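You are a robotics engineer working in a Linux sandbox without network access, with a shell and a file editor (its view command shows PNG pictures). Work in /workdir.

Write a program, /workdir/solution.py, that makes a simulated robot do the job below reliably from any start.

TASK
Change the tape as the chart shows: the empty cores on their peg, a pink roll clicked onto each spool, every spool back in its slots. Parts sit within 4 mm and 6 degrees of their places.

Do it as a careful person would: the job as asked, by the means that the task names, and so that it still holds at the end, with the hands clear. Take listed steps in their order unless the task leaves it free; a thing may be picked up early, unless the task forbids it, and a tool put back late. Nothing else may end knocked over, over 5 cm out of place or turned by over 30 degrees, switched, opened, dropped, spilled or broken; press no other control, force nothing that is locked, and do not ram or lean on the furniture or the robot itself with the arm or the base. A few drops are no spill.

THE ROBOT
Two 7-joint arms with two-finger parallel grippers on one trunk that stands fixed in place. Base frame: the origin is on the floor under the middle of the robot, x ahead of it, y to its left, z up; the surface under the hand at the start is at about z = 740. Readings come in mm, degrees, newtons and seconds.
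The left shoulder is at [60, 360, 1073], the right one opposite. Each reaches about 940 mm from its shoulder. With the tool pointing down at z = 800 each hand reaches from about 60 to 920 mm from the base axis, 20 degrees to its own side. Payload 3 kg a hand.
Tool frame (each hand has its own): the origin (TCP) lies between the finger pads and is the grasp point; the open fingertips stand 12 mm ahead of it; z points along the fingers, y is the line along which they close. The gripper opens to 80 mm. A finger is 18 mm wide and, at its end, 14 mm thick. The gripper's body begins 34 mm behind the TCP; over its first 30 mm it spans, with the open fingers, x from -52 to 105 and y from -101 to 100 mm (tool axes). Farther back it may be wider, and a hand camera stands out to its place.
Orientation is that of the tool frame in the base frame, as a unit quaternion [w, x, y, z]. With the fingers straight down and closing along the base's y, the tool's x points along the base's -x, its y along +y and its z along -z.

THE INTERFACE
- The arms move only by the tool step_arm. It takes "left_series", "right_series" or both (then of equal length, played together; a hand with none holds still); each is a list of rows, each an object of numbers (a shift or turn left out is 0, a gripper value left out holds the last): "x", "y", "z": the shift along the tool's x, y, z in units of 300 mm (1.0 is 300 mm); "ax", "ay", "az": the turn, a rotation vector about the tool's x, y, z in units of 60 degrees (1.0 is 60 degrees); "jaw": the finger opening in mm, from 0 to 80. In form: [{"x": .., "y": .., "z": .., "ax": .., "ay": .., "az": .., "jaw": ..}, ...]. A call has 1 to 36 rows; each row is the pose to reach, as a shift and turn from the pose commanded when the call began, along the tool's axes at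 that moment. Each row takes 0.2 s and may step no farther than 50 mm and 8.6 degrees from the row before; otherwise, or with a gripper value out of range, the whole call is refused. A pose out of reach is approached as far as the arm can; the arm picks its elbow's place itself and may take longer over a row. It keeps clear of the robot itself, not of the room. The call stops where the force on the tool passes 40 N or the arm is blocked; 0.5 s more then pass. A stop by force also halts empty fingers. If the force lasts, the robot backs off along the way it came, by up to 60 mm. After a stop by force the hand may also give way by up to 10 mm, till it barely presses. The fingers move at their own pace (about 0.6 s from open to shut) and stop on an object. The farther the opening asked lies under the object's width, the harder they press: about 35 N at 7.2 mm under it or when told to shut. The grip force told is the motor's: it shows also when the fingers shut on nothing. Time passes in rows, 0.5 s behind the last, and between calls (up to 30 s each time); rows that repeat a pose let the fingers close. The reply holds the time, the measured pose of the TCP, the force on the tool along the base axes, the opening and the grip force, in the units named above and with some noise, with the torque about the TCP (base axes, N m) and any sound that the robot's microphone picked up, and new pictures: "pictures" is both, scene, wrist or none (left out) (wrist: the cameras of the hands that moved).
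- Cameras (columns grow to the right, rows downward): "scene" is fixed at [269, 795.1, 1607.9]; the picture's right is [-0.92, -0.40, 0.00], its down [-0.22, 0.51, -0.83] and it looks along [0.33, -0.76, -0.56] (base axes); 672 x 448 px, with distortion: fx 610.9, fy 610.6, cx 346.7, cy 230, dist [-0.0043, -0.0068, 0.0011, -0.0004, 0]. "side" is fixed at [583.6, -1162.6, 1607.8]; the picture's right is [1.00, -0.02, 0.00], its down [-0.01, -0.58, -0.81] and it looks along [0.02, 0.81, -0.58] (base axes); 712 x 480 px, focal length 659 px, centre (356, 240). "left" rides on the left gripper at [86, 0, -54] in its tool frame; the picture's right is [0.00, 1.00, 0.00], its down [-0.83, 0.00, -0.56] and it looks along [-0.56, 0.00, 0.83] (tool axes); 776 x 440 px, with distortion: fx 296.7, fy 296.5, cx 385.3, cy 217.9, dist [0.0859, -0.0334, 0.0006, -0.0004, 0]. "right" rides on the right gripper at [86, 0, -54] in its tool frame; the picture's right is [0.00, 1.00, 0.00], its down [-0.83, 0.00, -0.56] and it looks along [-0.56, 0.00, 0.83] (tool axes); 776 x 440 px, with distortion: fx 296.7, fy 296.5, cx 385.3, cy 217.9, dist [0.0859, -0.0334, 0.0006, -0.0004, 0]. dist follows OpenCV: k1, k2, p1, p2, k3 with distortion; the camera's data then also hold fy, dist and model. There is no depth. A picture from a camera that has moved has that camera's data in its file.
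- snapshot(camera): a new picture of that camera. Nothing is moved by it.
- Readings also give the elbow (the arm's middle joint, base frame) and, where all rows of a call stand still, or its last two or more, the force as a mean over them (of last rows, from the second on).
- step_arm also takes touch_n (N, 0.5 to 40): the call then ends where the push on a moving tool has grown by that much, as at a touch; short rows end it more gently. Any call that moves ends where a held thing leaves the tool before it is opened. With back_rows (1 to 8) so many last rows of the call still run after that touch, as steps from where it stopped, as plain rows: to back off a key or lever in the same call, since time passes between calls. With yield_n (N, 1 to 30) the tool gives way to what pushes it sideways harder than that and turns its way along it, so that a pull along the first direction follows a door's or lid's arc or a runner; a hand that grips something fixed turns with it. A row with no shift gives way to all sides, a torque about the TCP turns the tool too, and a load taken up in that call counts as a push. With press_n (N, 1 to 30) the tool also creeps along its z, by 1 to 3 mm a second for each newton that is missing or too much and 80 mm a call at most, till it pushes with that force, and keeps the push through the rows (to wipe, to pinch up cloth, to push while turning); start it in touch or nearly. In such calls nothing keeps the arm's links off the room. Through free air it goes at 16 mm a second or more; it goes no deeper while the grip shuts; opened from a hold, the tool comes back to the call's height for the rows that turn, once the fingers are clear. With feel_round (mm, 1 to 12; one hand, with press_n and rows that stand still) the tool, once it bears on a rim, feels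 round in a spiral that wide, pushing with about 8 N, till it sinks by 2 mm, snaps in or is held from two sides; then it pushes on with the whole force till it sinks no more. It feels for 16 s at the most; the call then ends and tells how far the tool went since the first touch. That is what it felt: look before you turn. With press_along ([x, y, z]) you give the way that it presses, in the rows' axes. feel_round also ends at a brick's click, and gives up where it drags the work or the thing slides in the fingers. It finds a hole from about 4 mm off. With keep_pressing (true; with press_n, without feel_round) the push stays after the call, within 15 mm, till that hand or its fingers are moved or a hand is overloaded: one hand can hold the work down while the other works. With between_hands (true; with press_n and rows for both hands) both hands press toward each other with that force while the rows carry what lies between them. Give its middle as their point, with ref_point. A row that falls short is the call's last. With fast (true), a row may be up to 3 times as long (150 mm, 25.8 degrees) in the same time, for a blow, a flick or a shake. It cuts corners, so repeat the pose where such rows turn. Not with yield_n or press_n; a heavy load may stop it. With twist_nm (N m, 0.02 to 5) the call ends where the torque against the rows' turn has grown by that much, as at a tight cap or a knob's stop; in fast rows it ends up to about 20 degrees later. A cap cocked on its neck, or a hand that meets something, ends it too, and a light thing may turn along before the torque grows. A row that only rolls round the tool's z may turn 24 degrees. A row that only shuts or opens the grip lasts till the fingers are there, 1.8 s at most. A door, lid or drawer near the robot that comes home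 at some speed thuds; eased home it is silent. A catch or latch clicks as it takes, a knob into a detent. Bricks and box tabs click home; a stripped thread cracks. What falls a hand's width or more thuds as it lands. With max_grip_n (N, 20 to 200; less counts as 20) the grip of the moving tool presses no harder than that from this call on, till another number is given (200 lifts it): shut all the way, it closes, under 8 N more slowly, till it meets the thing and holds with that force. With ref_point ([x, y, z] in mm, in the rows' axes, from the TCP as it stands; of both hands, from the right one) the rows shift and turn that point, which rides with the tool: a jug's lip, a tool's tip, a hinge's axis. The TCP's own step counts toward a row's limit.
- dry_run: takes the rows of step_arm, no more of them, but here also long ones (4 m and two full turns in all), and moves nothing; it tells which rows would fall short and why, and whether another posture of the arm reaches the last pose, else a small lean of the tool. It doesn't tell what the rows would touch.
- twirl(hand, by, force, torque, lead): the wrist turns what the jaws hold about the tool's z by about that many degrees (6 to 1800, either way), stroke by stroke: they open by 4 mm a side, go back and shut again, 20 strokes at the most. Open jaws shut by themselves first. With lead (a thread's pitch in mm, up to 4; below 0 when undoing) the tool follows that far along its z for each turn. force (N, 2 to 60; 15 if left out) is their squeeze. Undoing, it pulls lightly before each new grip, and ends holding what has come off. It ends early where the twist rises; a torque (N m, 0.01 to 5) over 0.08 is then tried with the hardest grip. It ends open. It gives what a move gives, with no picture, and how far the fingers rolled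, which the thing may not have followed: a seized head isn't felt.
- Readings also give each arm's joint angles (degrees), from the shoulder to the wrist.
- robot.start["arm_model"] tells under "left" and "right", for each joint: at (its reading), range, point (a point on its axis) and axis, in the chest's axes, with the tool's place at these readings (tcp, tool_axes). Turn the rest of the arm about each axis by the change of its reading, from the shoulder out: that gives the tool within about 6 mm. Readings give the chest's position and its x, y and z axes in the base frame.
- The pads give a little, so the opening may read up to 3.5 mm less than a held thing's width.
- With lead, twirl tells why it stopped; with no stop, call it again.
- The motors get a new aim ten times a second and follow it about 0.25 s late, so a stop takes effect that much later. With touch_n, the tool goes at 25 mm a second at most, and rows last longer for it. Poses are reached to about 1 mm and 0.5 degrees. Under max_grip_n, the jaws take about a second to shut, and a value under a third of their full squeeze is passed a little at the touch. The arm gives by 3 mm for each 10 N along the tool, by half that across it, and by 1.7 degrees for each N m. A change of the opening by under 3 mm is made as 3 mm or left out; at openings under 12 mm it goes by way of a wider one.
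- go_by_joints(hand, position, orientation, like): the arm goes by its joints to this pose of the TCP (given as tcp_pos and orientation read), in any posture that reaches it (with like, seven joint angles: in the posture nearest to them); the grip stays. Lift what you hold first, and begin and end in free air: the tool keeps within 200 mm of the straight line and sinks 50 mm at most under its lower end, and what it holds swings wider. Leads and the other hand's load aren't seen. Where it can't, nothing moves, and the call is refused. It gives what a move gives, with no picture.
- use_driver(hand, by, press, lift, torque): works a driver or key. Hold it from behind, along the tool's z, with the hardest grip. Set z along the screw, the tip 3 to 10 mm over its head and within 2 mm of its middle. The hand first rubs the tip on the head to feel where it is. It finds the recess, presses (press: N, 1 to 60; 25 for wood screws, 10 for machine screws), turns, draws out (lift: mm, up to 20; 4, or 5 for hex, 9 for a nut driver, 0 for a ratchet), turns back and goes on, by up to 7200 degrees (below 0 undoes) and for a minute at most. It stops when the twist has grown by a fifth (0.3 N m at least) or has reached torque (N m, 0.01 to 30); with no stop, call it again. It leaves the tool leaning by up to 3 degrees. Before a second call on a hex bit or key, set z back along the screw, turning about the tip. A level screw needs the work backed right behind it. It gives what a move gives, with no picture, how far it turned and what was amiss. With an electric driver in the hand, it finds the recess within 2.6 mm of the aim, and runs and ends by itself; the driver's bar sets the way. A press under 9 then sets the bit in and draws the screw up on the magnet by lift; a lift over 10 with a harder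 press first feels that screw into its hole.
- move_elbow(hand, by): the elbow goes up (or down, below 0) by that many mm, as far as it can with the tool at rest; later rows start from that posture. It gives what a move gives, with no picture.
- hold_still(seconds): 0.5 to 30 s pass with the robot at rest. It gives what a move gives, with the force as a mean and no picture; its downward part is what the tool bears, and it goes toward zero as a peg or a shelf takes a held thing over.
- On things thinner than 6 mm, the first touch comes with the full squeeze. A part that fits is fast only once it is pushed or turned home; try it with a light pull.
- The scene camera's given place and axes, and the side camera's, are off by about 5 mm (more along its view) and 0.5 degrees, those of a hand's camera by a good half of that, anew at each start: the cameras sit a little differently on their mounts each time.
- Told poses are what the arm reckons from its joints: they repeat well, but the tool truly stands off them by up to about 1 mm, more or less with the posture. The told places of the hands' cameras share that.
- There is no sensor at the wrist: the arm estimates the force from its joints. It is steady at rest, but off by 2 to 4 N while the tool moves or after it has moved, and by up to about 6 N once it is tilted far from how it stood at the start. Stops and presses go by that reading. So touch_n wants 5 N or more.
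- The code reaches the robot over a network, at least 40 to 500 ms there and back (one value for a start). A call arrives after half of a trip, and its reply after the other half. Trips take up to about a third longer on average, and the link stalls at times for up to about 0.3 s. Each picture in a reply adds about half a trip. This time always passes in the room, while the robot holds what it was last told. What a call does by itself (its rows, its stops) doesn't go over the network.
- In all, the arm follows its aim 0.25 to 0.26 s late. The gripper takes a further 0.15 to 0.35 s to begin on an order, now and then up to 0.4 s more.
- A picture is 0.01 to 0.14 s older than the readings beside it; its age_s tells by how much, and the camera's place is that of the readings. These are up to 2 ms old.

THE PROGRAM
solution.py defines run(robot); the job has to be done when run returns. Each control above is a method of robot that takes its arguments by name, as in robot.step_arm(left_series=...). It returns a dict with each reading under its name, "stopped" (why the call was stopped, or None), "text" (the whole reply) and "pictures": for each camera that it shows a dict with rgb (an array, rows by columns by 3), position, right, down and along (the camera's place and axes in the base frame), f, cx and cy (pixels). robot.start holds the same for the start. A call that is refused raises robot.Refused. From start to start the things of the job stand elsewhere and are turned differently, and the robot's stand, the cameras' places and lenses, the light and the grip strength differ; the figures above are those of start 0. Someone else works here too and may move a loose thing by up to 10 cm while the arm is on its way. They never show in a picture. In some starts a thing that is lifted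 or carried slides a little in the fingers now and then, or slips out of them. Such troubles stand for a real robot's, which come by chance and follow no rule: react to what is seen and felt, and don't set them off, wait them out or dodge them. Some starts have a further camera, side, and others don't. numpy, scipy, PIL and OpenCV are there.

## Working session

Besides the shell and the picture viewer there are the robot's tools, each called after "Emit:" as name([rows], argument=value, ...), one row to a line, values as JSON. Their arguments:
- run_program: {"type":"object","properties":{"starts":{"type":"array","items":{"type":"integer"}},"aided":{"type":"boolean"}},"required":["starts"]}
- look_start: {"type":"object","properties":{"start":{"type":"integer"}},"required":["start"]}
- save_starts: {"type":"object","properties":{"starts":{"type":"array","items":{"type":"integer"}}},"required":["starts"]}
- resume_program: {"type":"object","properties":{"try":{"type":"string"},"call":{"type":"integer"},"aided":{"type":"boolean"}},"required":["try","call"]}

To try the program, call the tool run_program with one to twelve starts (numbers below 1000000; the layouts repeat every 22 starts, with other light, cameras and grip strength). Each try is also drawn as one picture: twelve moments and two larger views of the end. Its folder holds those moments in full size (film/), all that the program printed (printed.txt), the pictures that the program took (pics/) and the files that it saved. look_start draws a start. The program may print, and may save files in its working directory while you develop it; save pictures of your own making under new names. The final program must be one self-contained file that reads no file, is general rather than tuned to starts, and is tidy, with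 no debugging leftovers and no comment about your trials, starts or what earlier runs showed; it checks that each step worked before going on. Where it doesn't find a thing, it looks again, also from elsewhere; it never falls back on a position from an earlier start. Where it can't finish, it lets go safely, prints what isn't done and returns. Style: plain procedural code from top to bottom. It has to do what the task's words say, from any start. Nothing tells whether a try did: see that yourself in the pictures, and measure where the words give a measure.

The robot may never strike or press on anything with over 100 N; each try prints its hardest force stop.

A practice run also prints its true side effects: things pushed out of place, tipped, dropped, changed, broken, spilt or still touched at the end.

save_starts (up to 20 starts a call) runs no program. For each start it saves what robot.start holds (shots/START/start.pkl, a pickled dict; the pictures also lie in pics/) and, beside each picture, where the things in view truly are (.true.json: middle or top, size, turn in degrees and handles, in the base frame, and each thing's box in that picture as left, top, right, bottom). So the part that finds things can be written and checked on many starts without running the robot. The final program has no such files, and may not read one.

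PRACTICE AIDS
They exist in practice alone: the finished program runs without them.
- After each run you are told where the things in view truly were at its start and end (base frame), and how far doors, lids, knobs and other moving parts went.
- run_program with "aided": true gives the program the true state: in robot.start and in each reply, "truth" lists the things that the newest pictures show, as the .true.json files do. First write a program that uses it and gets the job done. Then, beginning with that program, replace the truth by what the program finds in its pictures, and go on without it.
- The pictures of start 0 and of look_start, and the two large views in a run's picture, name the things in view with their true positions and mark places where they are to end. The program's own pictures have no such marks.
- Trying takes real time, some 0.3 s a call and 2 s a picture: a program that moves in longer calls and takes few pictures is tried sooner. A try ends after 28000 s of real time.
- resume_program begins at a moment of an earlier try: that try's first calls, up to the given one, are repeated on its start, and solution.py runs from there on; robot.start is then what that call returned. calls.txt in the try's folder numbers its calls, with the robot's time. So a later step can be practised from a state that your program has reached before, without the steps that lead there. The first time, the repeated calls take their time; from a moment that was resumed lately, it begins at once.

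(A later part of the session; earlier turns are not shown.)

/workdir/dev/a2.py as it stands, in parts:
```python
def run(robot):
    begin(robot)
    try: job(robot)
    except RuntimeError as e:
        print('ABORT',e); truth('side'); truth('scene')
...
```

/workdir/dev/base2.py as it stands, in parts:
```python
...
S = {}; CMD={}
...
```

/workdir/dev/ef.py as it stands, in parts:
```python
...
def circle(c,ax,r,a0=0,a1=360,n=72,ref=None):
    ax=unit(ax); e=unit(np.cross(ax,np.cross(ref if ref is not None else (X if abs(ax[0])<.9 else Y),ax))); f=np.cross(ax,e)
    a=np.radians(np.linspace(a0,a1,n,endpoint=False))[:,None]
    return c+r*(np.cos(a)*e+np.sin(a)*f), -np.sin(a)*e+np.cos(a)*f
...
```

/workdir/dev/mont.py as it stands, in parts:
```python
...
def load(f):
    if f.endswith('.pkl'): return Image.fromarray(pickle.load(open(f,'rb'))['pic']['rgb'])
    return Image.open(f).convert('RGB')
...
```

View /tmp/m.png

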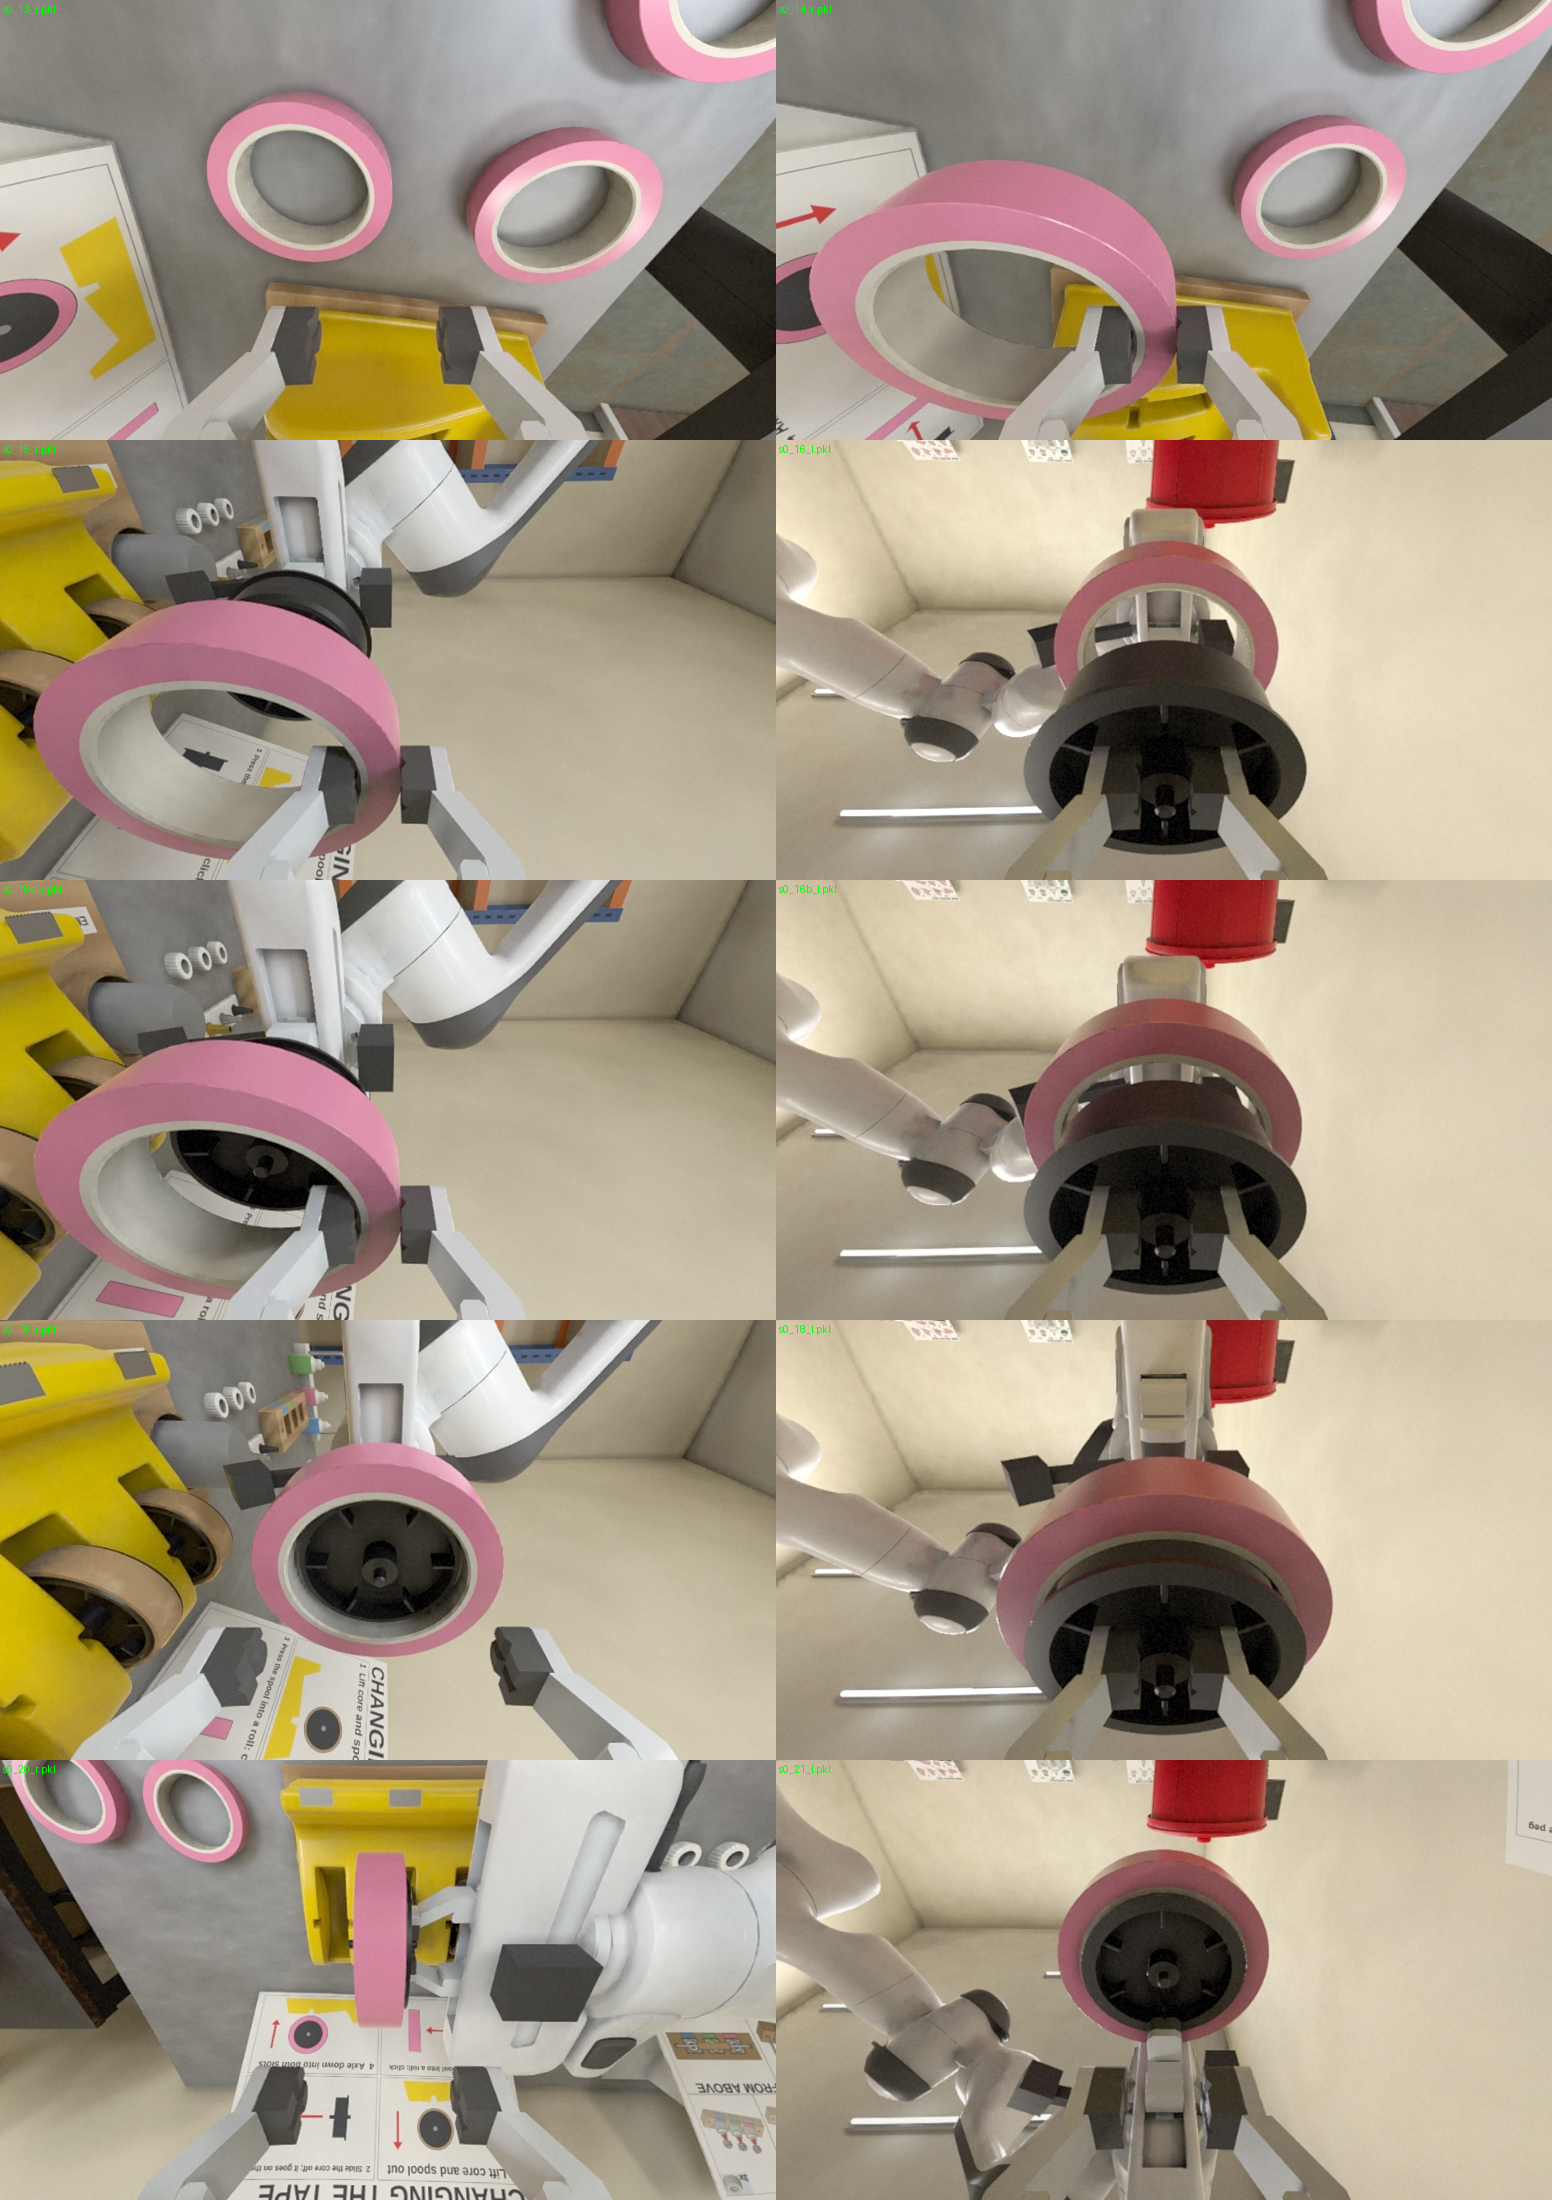

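```bash
mkdir -p /workdir/src; cd /workdir/src; cat > p0_head.py <<'EOF'
"""Change the tape in the three-bay dispenser, one spool after the other.

The right hand lifts a spool out and passes it to the left, which holds it by the hub and tips
the core onto the peg. The right hand slides a roll on, presses it till it clicks, takes the
spool back and lowers it into its slots. Lengths are in mm, angles in degrees.
"""
import cv2
import numpy as np
from scipy.optimize import least_squares
from scipy.spatial.transform import Rotation

X, Y, Z = np.eye(3)
HANDS = ('left', 'right')

# The parts. A spool, core or roll has its origin in the middle and its z along the axle.
TABLE = 740.0
AXLE_HEIGHT = 85.0
BAY_PITCH = 78.0
HALF_WIDTH = 12.0
CORE_RADIUS = 41.5
BORE_RADIUS = 38.0
ROLL_RADIUS = 52.0
FLANGE_RADIUS = 40.0
RECESS_RADIUS = 33.0
HUB_RADIUS = 8.0
FLANGE_FACE = 14.5
PEG_OFFSET = np.array([-32.0, 195.5, 17.0])
PEG_RADIUS = 35.0
PEG_TOP_RADIUS = 27.0
PEG_CHAMFER = 13.5

# Edges of a finger pad in the tool frame, y counted from the pad's gripping face.
PAD_EDGES = np.array([[[8.31, 9.32, 9.0], [8.31, 9.44, -4.0]], [[7.0, 7.99, -5.82], [-7.5, 7.96, -5.82]],
                      [[8.31, 3.5, 9.72], [8.31, 8.0, 9.72]], [[-8.31, 7.0, -5.82], [-8.31, 2.0, -5.82]]])

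state = {}


class Trouble(Exception):
    """A step did not work."""


# ---------------------------------------------------------------- geometry

def vec(*values):
    return np.array(values, float)


def unit(v):
    return v / np.linalg.norm(v)


def turn(axis, degrees):
    return Rotation.from_rotvec(unit(axis) * np.radians(degrees)).as_matrix()


def frame(z, y):
    """Axes with the given z, and y as near to the given one as it can be."""
    z = unit(z)
    y = unit(y - z * (y @ z))
    return np.column_stack([np.cross(y, z), y, z])


def angle_between(a, b):
    return np.degrees(np.arccos(np.clip(unit(a) @ unit(b), -1, 1)))


def swing(a, b):
    """The shortest rotation that takes direction a to direction b."""
    axis = np.cross(a, b)
    return turn(axis, angle_between(a, b)) if np.linalg.norm(axis) > 1e-9 else np.eye(3)


DOWN = frame(-Z, Y)
LEFT_LEVEL = frame(-Y, X)
RIGHT_LEVEL = frame(Y, Z)
UPRIGHT = frame(Y, Z)

EOF
cat > p2_see.py <<'EOF'

# ---------------------------------------------------------------- cameras

def make_view(picture, position, axes):
    rgb = np.asarray(picture['rgb'], np.float32)
    return {'rgb': cv2.GaussianBlur(rgb, (0, 0), 1.0),
            'tone': cv2.GaussianBlur(255 * np.sqrt((rgb + 6) / 261), (0, 0), 0.8),
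            'position': position, 'axes': axes,
            'focal': vec(picture['f'], picture.get('fy', picture['f'])),
            'centre': vec(picture['cx'], picture['cy']),
            'dist': np.asarray(picture.get('dist', np.zeros(5)), float)}


def told_view(picture):
    axes = np.column_stack([picture['right'], picture['down'], picture['along']])
    return make_view(picture, vec(*picture['position']), axes)


def project(view, points):
    """Pixels of points; those behind the camera land far outside the picture."""
    local = (points - view['position']) @ view['axes']
    depth = np.maximum(local[..., 2], 1e-3)
    x, y = local[..., 0] / depth, local[..., 1] / depth
    k1, k2, p1, p2, k3 = view['dist']
    r2 = np.minimum(x * x + y * y, 2.6)
    x, y = np.clip(x, -9, 9), np.clip(y, -9, 9)
    gain = 1 + r2 * (k1 + r2 * (k2 + r2 * k3))
    bent = np.stack([x * gain + 2 * p1 * x * y + p2 * (r2 + 2 * x * x),
                     y * gain + 2 * p2 * x * y + p1 * (r2 + 2 * y * y)], -1)
    return bent * view['focal'] + view['centre']


def sample(image, pixels):
    """Values of an image at a two-dimensional array of pixels."""
    pixels = pixels.astype(np.float32)
    return cv2.remap(image, pixels[..., 0], pixels[..., 1], cv2.INTER_LINEAR, borderMode=cv2.BORDER_REPLICATE)


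def in_picture(view, pixels, margin=0):
    rows, columns = view['rgb'].shape[:2]
    return np.all((pixels >= margin) & (pixels <= vec(columns, rows) - 1 - margin), -1)


def colour_mask(view, colour):
    red, green, blue = cv2.split(view['rgb'] + 1)
    if colour == 'pink':
        mask = (red > 60) & (green < 0.84 * red) & (green > 0.33 * red) & (blue - green > 0.02 * red)
    elif colour == 'yellow':
        mask = (red > 60) & (green > 0.68 * red) & (green < 1.05 * red) & (blue < 0.38 * green)
    elif colour == 'brown':
        mask = (red > 45) & (green < 0.92 * red) & (green > 0.55 * red) & (blue < 0.92 * green) & (blue > 0.38 * green)
    else:
        mask = np.maximum(np.maximum(red, green), blue) < 0.45 * np.median(green) + 12
    return mask.astype(np.float32)


def colour_share(view, colour, points):
    """The share of the points in view that have this colour."""
    pixels = project(view, points)
    seen = in_picture(view, pixels)
    return float(sample(colour_mask(view, colour), pixels[None])[0][seen].mean()) if seen.any() else 0.0


def plan_view(view, colour, height, low, high, step):
    """Where a colour lies on a level plane: a map, and the place of each of its cells."""
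    x, y = np.meshgrid(np.arange(low[0], high[0], step), np.arange(low[1], high[1], step), indexing='ij')
    places = np.stack([x, y, np.full_like(x, height)], -1)
    pixels = project(view, places)
    return sample(colour_mask(view, colour), pixels) * in_picture(view, pixels).astype(np.float32), places


# ---------------------------------------------------------------- outlines
# An outline is an array of points with their tangents. A shape is a function that gives the
# outline seen from an eye, both in the thing's own frame.

def segment(start, end, count):
    points = np.linspace(start, end, count)
    return np.stack([points, np.tile(unit(end - start), (count, 1))], 1)


def arc(eye, radius, height, spread=180.0):
    """The part of a circle about z that lies within spread degrees of the eye's bearing."""
    count = int(max(6, radius * spread / 110))
    angles = np.arctan2(eye[1], eye[0]) + np.radians(spread) * (2 * (np.arange(count) + 0.5) / count - 1)
    cos, sin, zero = np.cos(angles), np.sin(angles), np.zeros(count)
    return np.stack([np.column_stack([radius * cos, radius * sin, zero + height]), np.column_stack([-sin, cos, zero])], 1)


def facing(eye, radius):
    """How many degrees of a cylinder's wall the eye sees to each side."""
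    return np.degrees(np.arccos(min(1.0, radius / max(np.hypot(eye[0], eye[1]), 1e-6))))


def flanks(eye, low_radius, low, high_radius, high, count=8):
    """The two straight sides of a cylinder or a cone about z."""
    slope = (low_radius - high_radius) / (high - low)
    spread = facing(eye, high_radius - slope * (eye[2] - high))
    if not 1 < spread < 179:
        return np.zeros((0, 2, 3))
    ways = [turn(Z, side * spread) @ unit(eye * vec(1, 1, 0)) for side in (1, -1)]
    return np.concatenate([segment(low_radius * way + low * Z, high_radius * way + high * Z, count) for way in ways])


def wheel_shape(eye, radius, inner):
    parts = [flanks(eye, radius, 2 - HALF_WIDTH, radius, HALF_WIDTH - 2)]
    for side in (1, -1):
        if side * eye[2] > HALF_WIDTH + 0.2 * np.linalg.norm(eye):
            parts += [arc(eye, r, side * HALF_WIDTH) for r in (radius,) + inner]
        else:
            parts.append(arc(eye, radius, side * HALF_WIDTH, facing(eye, radius)))
    return np.concatenate(parts)


def roll_shape(eye):
    return wheel_shape(eye, ROLL_RADIUS, (CORE_RADIUS,))


def roll_behind_spool_shape(eye):
    return np.concatenate([arc(eye, ROLL_RADIUS, HALF_WIDTH, 85), arc(eye, CORE_RADIUS, HALF_WIDTH, 70),
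                           arc(eye, ROLL_RADIUS, -HALF_WIDTH, facing(eye, ROLL_RADIUS))])


def seated_shape(eye, radius=CORE_RADIUS):
    """What stands out of the dispenser of a core or a roll, which hangs a little below the axle."""
    outline = wheel_shape(eye + Y, radius, ())
    outline[:, 0] -= Y
    return outline[outline[:, 0, 1] > 14]


def three_cores_shape(eye):
    parts = []
    for bay in (-1, 0, 1):
        outline = seated_shape(eye - bay * BAY_PITCH * Z)
        outline[:, 0] += bay * BAY_PITCH * Z
        parts.append(outline)
    return np.concatenate(parts)


def flange_shape(eye):
    return np.concatenate([arc(eye, FLANGE_RADIUS, FLANGE_FACE, 100), arc(eye, RECESS_RADIUS, FLANGE_FACE, 125),
                           arc(eye, RECESS_RADIUS, FLANGE_FACE, 124), arc(eye, HUB_RADIUS, FLANGE_FACE + 0.3, 110)])


def peg_shape(eye):
    return np.concatenate([arc(eye, PEG_TOP_RADIUS, 0), arc(eye, PEG_TOP_RADIUS, 0, 179),
                           flanks(eye, PEG_RADIUS, -36, PEG_RADIUS, -PEG_CHAMFER - 1),
                           flanks(eye, PEG_RADIUS, -PEG_CHAMFER, PEG_TOP_RADIUS, 0, 5)])


def pads_outline(opening):
    parts = []
    for side in (1, -1):
        for (start, end), count in zip((PAD_EDGES + opening / 2 * Y) * vec(1, side, 1), (14, 12, 6, 6)):
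            parts.append(segment(start, end, count))
    return np.concatenate(parts)


# ---------------------------------------------------------------- fitting a shape to a picture

def place_outline(view, shape, centre, axes):
    """The outline in view: its points in the thing's frame, their pixels and the normals there."""
    outline = shape((view['position'] - centre) @ axes)
    points = centre + outline[:, 0] @ axes.T
    pixels = project(view, points)
    along = project(view, points + 0.2 * outline[:, 1] @ axes.T) - pixels
    along /= np.linalg.norm(along, axis=1, keepdims=True) + 1e-9
    seen = in_picture(view, pixels, 4)
    return outline[seen, 0], pixels[seen], np.column_stack([-along[:, 1], along[:, 0]])[seen]


def nearest_edges(view, pixels, normals, reach):
    """For each pixel, how far along its normal the strongest edge lies, and whether there is one."""
    steps = np.arange(-reach - 1, reach + 1.01, 0.5)
    across = pixels[:, None] + steps[:, None] * normals[:, None]
    sideways = normals[:, None, ::-1] * vec(1.5, -1.5)
    profile = sum(sample(view['tone'], across + k * sideways) for k in (-1, 0, 1)) / 3
    strength = np.linalg.norm(profile[:, 2:] - profile[:, :-2], axis=2)
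    best = np.argmax(strength[:, 1:-1], 1) + 1
    before, peak, after = (strength[np.arange(len(best)), best + k] for k in (-1, 0, 1))
    offsets = steps[best + 1] + 0.25 * (before - after) / np.minimum(before - 2 * peak + after, -1e-6)
    return offsets, (peak >= before) & (peak >= after) & (peak > 3)


def best_shift(view, shape, centre, axes, span):
    """The shift, within span along the thing's axes, that lays most of its outline on edges."""
    points, _, normals = place_outline(view, shape, centre, axes)
    if len(points) < 10:
        return np.zeros(3)
    pitch = 3 * np.linalg.norm(centre - view['position']) / view['focal'][0]
    ranges = [np.linspace(-s, s, 2 * int(min(np.ceil(s / pitch), 13)) + 1) for s in span]
    shifts = np.stack(np.meshgrid(*ranges), -1).reshape(-1, 3) @ axes.T
    every = max(1, len(points) // 70)
    pixels = project(view, centre + points[::every] @ axes.T + shifts[:, None])
    reach = 2.2 * normals[::every]
    contrast = np.linalg.norm(sample(view['tone'], pixels + reach) - sample(view['tone'], pixels - reach), axis=2)
    return shifts[np.argmax(np.minimum(contrast, 30).mean(1))]


def fit_shape(view, shape, centre, axes, span, lean):
    """Fit a shape that lies within about span (mm) and lean (degrees) of a guess, in its own axes.

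    Gives its centre, its axes and the share of its outline that the picture bears out.
    """
    scale = np.concatenate([span, np.radians(lean)])

    def posed(x):
        return centre + axes @ (x * scale)[:3], axes @ Rotation.from_rotvec((x * scale)[3:]).as_matrix()

    def misfit(x):
        origin, turned = posed(x)
        gaps = ((project(view, origin + points @ turned.T) - pixels) * normals).sum(1) - offsets
        return np.concatenate([gaps[found], 0.7 * x])

    shift = best_shift(view, shape, centre, axes, span) @ axes
    x = np.concatenate([shift / np.maximum(span, 1e-6), np.zeros(3)])
    for reach in (5, 4, 3, 2, 2):
        points, pixels, normals = place_outline(view, shape, *posed(x))
        if len(points) < 20:
            return centre, axes, 0.0
        offsets, found = nearest_edges(view, pixels, normals, reach)
        x = least_squares(misfit, x, loss='cauchy', f_scale=reach / 5, max_nfev=12).x
    return (*posed(x), float(np.sum(np.abs(misfit(x)[:-6]) < 1.0) / len(points)))


def rib_bearing(view, centre, axes):
    """The angle about the spool's axle, from its x, of one of the six ribs in its recess."""
    bearings = np.arange(0, 60, 0.5)
    angles = np.radians(bearings[:, None] + 60 * np.arange(6))[..., None]
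    radii = np.linspace(25, 31, 9)
    flat = np.stack([radii * np.cos(angles), radii * np.sin(angles), 0 * angles * radii], -1).reshape(len(bearings), -1, 3)
    grey = view['tone'].mean(2)
    top, wall = (sample(grey, project(view, centre + (flat + height * Z) @ axes.T)) for height in (12.0, 8.5))
    score = np.clip(top - wall, -25, 25).mean(1)
    score = sum(np.roll(score, k) for k in range(-2, 3))
    return bearings[np.argmax(score)]

EOF
cd ../dev; cat > vt.py <<'EOF'
import pickle,time,glob,json,sys
exec(open('/workdir/src/p0_head.py').read()+open('/workdir/src/p2_see.py').read())
np.set_printoptions(precision=2,suppress=True,linewidth=170)
CR=np.array([[0,-.8271,-.562],[1,0,0],[0,-.562,.8271]]); CP=np.array([86.,0,-54])
def calib(pic,w):
    v=make_view(pic,CP,CR); o=pads_outline(w)
    c,R,s=fit_shape(v,lambda e:o,np.zeros(3),np.eye(3),vec(10,9,10),vec(.15,.15,.15))
    return (CP-c)@R,R.T@CR,s
def tool(S,h):
    w,x,y,z=S[h+'_orientation']; return np.array(S[h+'_tcp_pos']),Rotation.from_quat([x,y,z,w]).as_matrix()
MM={}
def mount(s,h):
    if (s,h) not in MM:
        st=pickle.load(open(f'/workdir/shots/{s}/start.pkl','rb')); MM[s,h]=calib(st['pictures'][h],st[h+'_gripper_width'])
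    return MM[s,h]
def LV(run,name):
    d=pickle.load(open(f'/workdir/runs/{run}/{name}.pkl','rb')); h='left' if name.endswith('l') else 'right'
    m=mount(int(run.split('start')[1]),h); t,R=tool(d['S'],h); v=make_view(d['pic'],t+R@m[0],R@m[1]); v['t'],v['R'],v['S']=t,R,d['S']; return v
def SV(s,h):
    st=pickle.load(open(f'/workdir/shots/{s}/start.pkl','rb')); m=mount(s,h); t,R=tool(st,h); return make_view(st['pictures'][h],t+R@m[0],R@m[1])
def draw(v,shape,c,R,s=2,g=.6,crop=None,extra=None):
    im=cv2.resize((255*(np.clip(v['rgb'],0,255)/255.)**g).astype(np.uint8),None,fx=s,fy=s,interpolation=cv2.INTER_CUBIC)
    _,px,n=place_outline(v,shape,c,R); o,f=nearest_edges(v,px,n,2)
    for u,oo,ff in zip(px,o,f): cv2.circle(im,tuple(int(q) for q in (u+.5)*s-.5),1,(0,255,0) if ff and abs(oo)<1 else (255,0,0),-1)
    if extra is not None:
        for u in project(v,extra): cv2.circle(im,tuple(int(q) for q in (u+.5)*s-.5),1,(0,255,255),-1)
    if crop:
        m=((px.min(0)+px.max(0))/2*s).astype(int); im=np.pad(im,((crop,crop),(crop,crop),(0,0)))[m[1]+crop//2:m[1]+crop//2+crop,m[0]+crop//2:m[0]+crop//2+crop]
    return im
def show(ims,cols=2,out='/tmp/m.png'):
    while len(ims)%cols: ims.append(ims[0]*0)
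    cv2.imwrite(out,np.vstack([np.hstack(ims[i:i+cols]) for i in range(0,len(ims),cols)])[...,::-1])
def tr(v,kind,p):
    L=[vec(*t['centre']) for t in v['S'].get('truth',[]) if kind in t['name']]
    return min(L,key=lambda q:np.linalg.norm(q-p)) if L else p*np.nan
EOF
cat > t1.py <<'EOF'
from vt import *
M=pickle.load(open('pad.pkl','rb'))[1]; t0=time.time()
E=[]
for s in range(24):
    for h in HANDS:
        p,R,sup=mount(s,h); m=M[f'{s}{h}']; R0=CR@Rotation.from_rotvec(np.radians(m[3:])).as_matrix()
        E.append(np.r_[(vec(0,0,20)-p)@R-(vec(0,0,20)-CP-CR@m[:3])@R0,sup])
E=np.array(E); print(abs(E).max(0),E.min(0),time.time()-t0)
ims=[]; rng=np.random.default_rng(0)
def test(run,name,shape,c,R,span,lean,kind,noise=4,d=False):
    v=LV(run,name); out=[]
    for i in range(3):
        t0=time.time(); q,A,s=fit_shape(v,shape,c+rng.uniform(-1,1,3)*noise,R,vec(*span),vec(*lean)); out.append(q)
    print(name,q,'spread',np.ptp(out,axis=0),'axis',np.degrees(A[:,2]@R)[:2],'sup %.2f'%s,'truth',tr(v,kind,q),'%.2fs'%(time.time()-t0))
    if d: ims.append(draw(v,shape,q,A,crop=640))
    return v,q,A
r='011_start0'
for k in range(3):
    c=vec(708,-78+78*k,825)
    test(r,f's{k}_00_r',seated_shape,c,UPRIGHT,(8,4,8),(0,2,0),'spool',d=k==1)
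    test(r,f's{k}_01_r',seated_shape,c,UPRIGHT,(8,4,8),(0,2,0),'spool')
    for n in ('03','04'):
        v,q,A=test(r,f's{k}_{n}_l',flange_shape,vec(650,-22,1000),UPRIGHT,(10,10,8),(3,3,0),'spool',d=k==1 and n=='04'); print('   rib',rib_bearing(v,q,A))
    test(r,f's{k}_09_l',peg_shape,vec(676,195,842),np.eye(3),(10,10,5),(0,0,0),'zz',d=k==1)
    test(r,f's{k}_07b_l',peg_shape,vec(676,195,842),np.eye(3),(10,10,5),(0,0,0),'zz')
    y=-19 if k==0 else -26
    test(r,f's{k}_11_l',flange_shape,vec(650,y,1000),UPRIGHT,(6,6,8),(5,5,0),'spool')
    test(r,f's{k}_15_r',roll_shape,vec(650,y-60,1000),UPRIGHT,(8,8,8),(5,5,0),'roll',d=k==1)
    test(r,f's{k}_16_l',roll_behind_spool_shape,vec(650,y-60,1000),UPRIGHT,(8,8,8),(1,1,0),'roll',d=k==1)
    test(r,f's{k}_16b_l',roll_behind_spool_shape,vec(650,y-30,1000),UPRIGHT,(8,8,8),(1,1,0),'roll')
    test(r,f's{k}_18_r',roll_shape,vec(650,y-9,1000),UPRIGHT,(8,8,8),(5,5,0),'roll')
    test(r,f's{k}_20_r',roll_shape,vec(650,y,1000),UPRIGHT,(8,8,8),(5,5,0),'roll')
    test(r,f's{k}_21_l',flange_shape,vec(650,y,1000),UPRIGHT,(8,8,8),(5,5,0),'spool')
    test(r,f's{k}_22_r',roll_shape,c+100*Z,UPRIGHT,(8,8,8),(5,5,0),'roll',d=k==1)
    test(r,f's{k}_25_r',lambda e:seated_shape(e,52),c,UPRIGHT,(8,8,8),(2,2,0),'roll')
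show(ims,3)
EOF
python3 t1.py
```

```text
[0.06 0.07 0.1  1.  ] [-0.06 -0.07 -0.1   0.88] 27.703665494918823
s0_00_r [707.03 -77.82 826.37] spread [0.06 0.   0.09] axis [-0.09  0.  ] sup 0.98 truth [708. -78. 825.] 0.10s
s0_01_r [700.97 -76.77 828.7 ] spread [6.87 1.11 3.71] axis [-0.33  0.  ] sup 0.91 truth [708. -78. 825.] 0.11s
s0_03_l [650.07 -20.77 999.51] spread [0.   0.01 0.01] axis [ 0.09 -0.16] sup 0.88 truth [ 650.  -22. 1000.] 0.16s
   rib 30.5
s0_04_l [650.2  -21.26 999.48] spread [0.   0.01 0.01] axis [-0.09 -0.48] sup 0.77 truth [ 650.  -22. 1000.] 0.24s
   rib 31.0
s0_09_l [676.04 194.18 842.04] spread [0.01 0.02 0.06] axis [0. 0.] sup 0.58 truth [756. 425. 751.] 0.15s
s0_07b_l [675.91 195.32 842.72] spread [0.   0.02 0.  ] axis [0. 0.] sup 0.84 truth [756. 425. 751.] 0.22s
s0_11_l [650.29 -18.55 999.85] spread [0.01 0.01 0.02] axis [-0.19 -0.26] sup 0.79 truth [650. -18. 999.] 0.24s
s0_15_r [651.36 -78.54 999.51] spread [0.01 0.01 0.  ] axis [-0.17 -0.14] sup 0.78 truth [ 651.  -79. 1000.] 0.22s
s0_16_l [ 651.15  -78.99 1001.15] spread [0.01 0.04 0.01] axis [-0.16 -0.56] sup 0.97 truth [ 651.  -79. 1000.] 0.15s
s0_16b_l [ 649.65  -48.54 1000.28] spread [0. 0. 0.] axis [-0.09 -0.4 ] sup 0.87 truth [649. -49. 999.] 0.25s
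s0_18_r [650.38 -26.75 997.56] spread [0.   0.   0.01] axis [-0.34  0.68] sup 0.95 truth [650. -27. 998.] 0.22s
s0_20_r [650.05 -19.83 997.48] spread [0.04 0.03 0.2 ] axis [-0.34 -0.11] sup 0.96 truth [650. -20. 998.] 0.17s
s0_21_l [649.95 -18.67 999.2 ] spread [0.   0.   0.01] axis [-0.03 -0.12] sup 0.87 truth [650. -19. 998.] 0.22s
s0_22_r [708.09 -78.75 923.97] spread [0.   0.06 0.01] axis [-1.07 -0.95] sup 0.88 truth [708. -79. 924.] 0.33s
s0_25_r [707.41 -79.79 826.06] spread [0.03 0.02 0.03] axis [-0.34 -0.44] sup 1.00 truth [708. -80. 824.] 0.15s
s1_00_r [710.68   0.36 827.93] spread [0.04 0.01 0.05] axis [-0.05  0.  ] sup 0.88 truth [709.   0. 825.] 0.14s
s1_01_r [708.06   0.3  824.72] spread [0.01 0.   0.  ] axis [0.04 0.  ] sup 0.98 truth [709.   0. 825.] 0.22s
s1_03_l [650.98 -21.03 999.4 ] spread [0.   0.01 0.01] axis [ 0.09 -0.36] sup 0.90 truth [651. -22. 999.] 0.26s
   rib 44.5
s1_04_l [651.01 -21.48 998.97] spread [0.   0.01 0.01] axis [ 0.25 -0.02] sup 0.74 truth [651. -22. 999.] 0.30s
   rib 45.0
s1_09_l [676.   194.46 842.38] spread [0.01 0.04 0.14] axis [0. 0.] sup 0.58 truth [756. 425. 751.] 0.17s
s1_07b_l [675.7  195.58 842.62] spread [0. 0. 0.] axis [0. 0.] sup 0.84 truth [756. 425. 751.] 0.29s
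s1_11_l [ 649.44  -26.03 1000.02] spread [0.   0.   0.01] axis [-0.15  1.26] sup 0.75 truth [ 649.  -26. 1000.] 0.32s
s1_15_r [ 650.61  -86.76 1000.07] spread [0.01 0.01 0.01] axis [-0.05  0.07] sup 0.84 truth [ 650.  -87. 1001.] 0.21s
s1_16_l [ 649.85  -87.1  1002.17] spread [0.   0.01 0.  ] axis [-0.21 -0.49] sup 0.98 truth [ 650.  -87. 1001.] 0.12s
s1_16b_l [ 648.72  -55.4  1000.87] spread [0.   0.01 0.  ] axis [-0.23 -0.26] sup 0.89 truth [ 649.  -55. 1000.] 0.17s
s1_18_r [649.68 -35.43 998.23] spread [0. 0. 0.] axis [-0.04  1.05] sup 0.94 truth [649. -36. 999.] 0.43s
s1_20_r [649.46 -27.72 998.36] spread [0.02 0.06 0.01] axis [-1.04 -0.06] sup 0.95 truth [649. -28. 999.] 0.32s
s1_21_l [649.35 -26.41 999.6 ] spread [0.01 0.01 0.01] axis [-0.46 -0.11] sup 0.92 truth [649. -27. 999.] 0.13s
s1_22_r [708.2   -0.05 924.16] spread [0.02 0.05 0.02] axis [-0.04 -0.46] sup 0.90 truth [708.  -1. 925.] 0.34s
s1_25_r [708.48  -1.73 825.69] spread [0.04 0.03 0.03] axis [-0.41 -0.6 ] sup 1.00 truth [709.  -2. 824.] 0.17s
s2_00_r [710.46  78.37 828.13] spread [3.07 0.06 1.77] axis [0.22 0.  ] sup 0.90 truth [709.  78. 825.] 0.21s
s2_01_r [701.02  79.52 828.55] spread [7.04 1.02 3.81] axis [-0.22  0.  ] sup 0.91 truth [709.  78. 825.] 0.16s
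s2_03_l [651.48 -21.15 999.38] spread [0.   0.01 0.01] axis [ 0.32 -0.28] sup 0.90 truth [651. -22. 999.] 0.32s
   rib 45.0
s2_04_l [651.12 -21.59 999.31] spread [0.   0.01 0.01] axis [ 0.14 -0.22] sup 0.79 truth [651. -22. 999.] 0.35s
   rib 45.5
s2_09_l [676.24 194.12 847.73] spread [0.74 2.23 8.11] axis [0. 0.] sup 0.23 truth [756. 425. 751.] 0.20s
s2_07b_l [675.79 195.44 842.65] spread [0.01 0.01 0.  ] axis [0. 0.] sup 0.86 truth [756. 425. 751.] 0.26s
s2_11_l [649.87 -26.55 999.97] spread [0.   0.   0.01] axis [-0.05  0.01] sup 0.80 truth [ 650.  -27. 1000.] 0.30s
s2_15_r [ 650.68  -87.93 1000.47] spread [0.   0.01 0.  ] axis [-0.   -0.08] sup 0.76 truth [ 650.  -88. 1001.] 0.32s
s2_16_l [ 650.13  -88.77 1002.07] spread [0.01 0.01 0.  ] axis [-0.06 -0.5 ] sup 0.96 truth [ 650.  -88. 1001.] 0.15s
s2_16b_l [ 649.61  -56.35 1001.33] spread [0.   0.02 0.  ] axis [-0.14 -0.18] sup 0.90 truth [ 650.  -56. 1000.] 0.29s
s2_18_r [650.26 -34.66 998.66] spread [0.   0.01 0.01] axis [-0.   -1.06] sup 0.92 truth [ 650.  -35. 1000.] 0.20s
s2_20_r [649.9  -27.24 997.85] spread [0.02 0.03 0.04] axis [-0.66  0.28] sup 0.95 truth [650. -28. 999.] 0.15s
s2_21_l [649.36 -26.72 999.61] spread [0.01 0.04 0.06] axis [-0.58 -0.37] sup 0.92 truth [650. -27. 999.] 0.13s
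s2_22_r [707.19  78.3  924.36] spread [0.   0.02 0.01] axis [-0.02 -1.  ] sup 0.92 truth [707.  77. 925.] 0.19s
s2_25_r [708.45  77.26 825.41] spread [0.04 0.01 0.05] axis [-0.44 -0.19] sup 1.00 truth [709.  77. 824.] 0.11s
```

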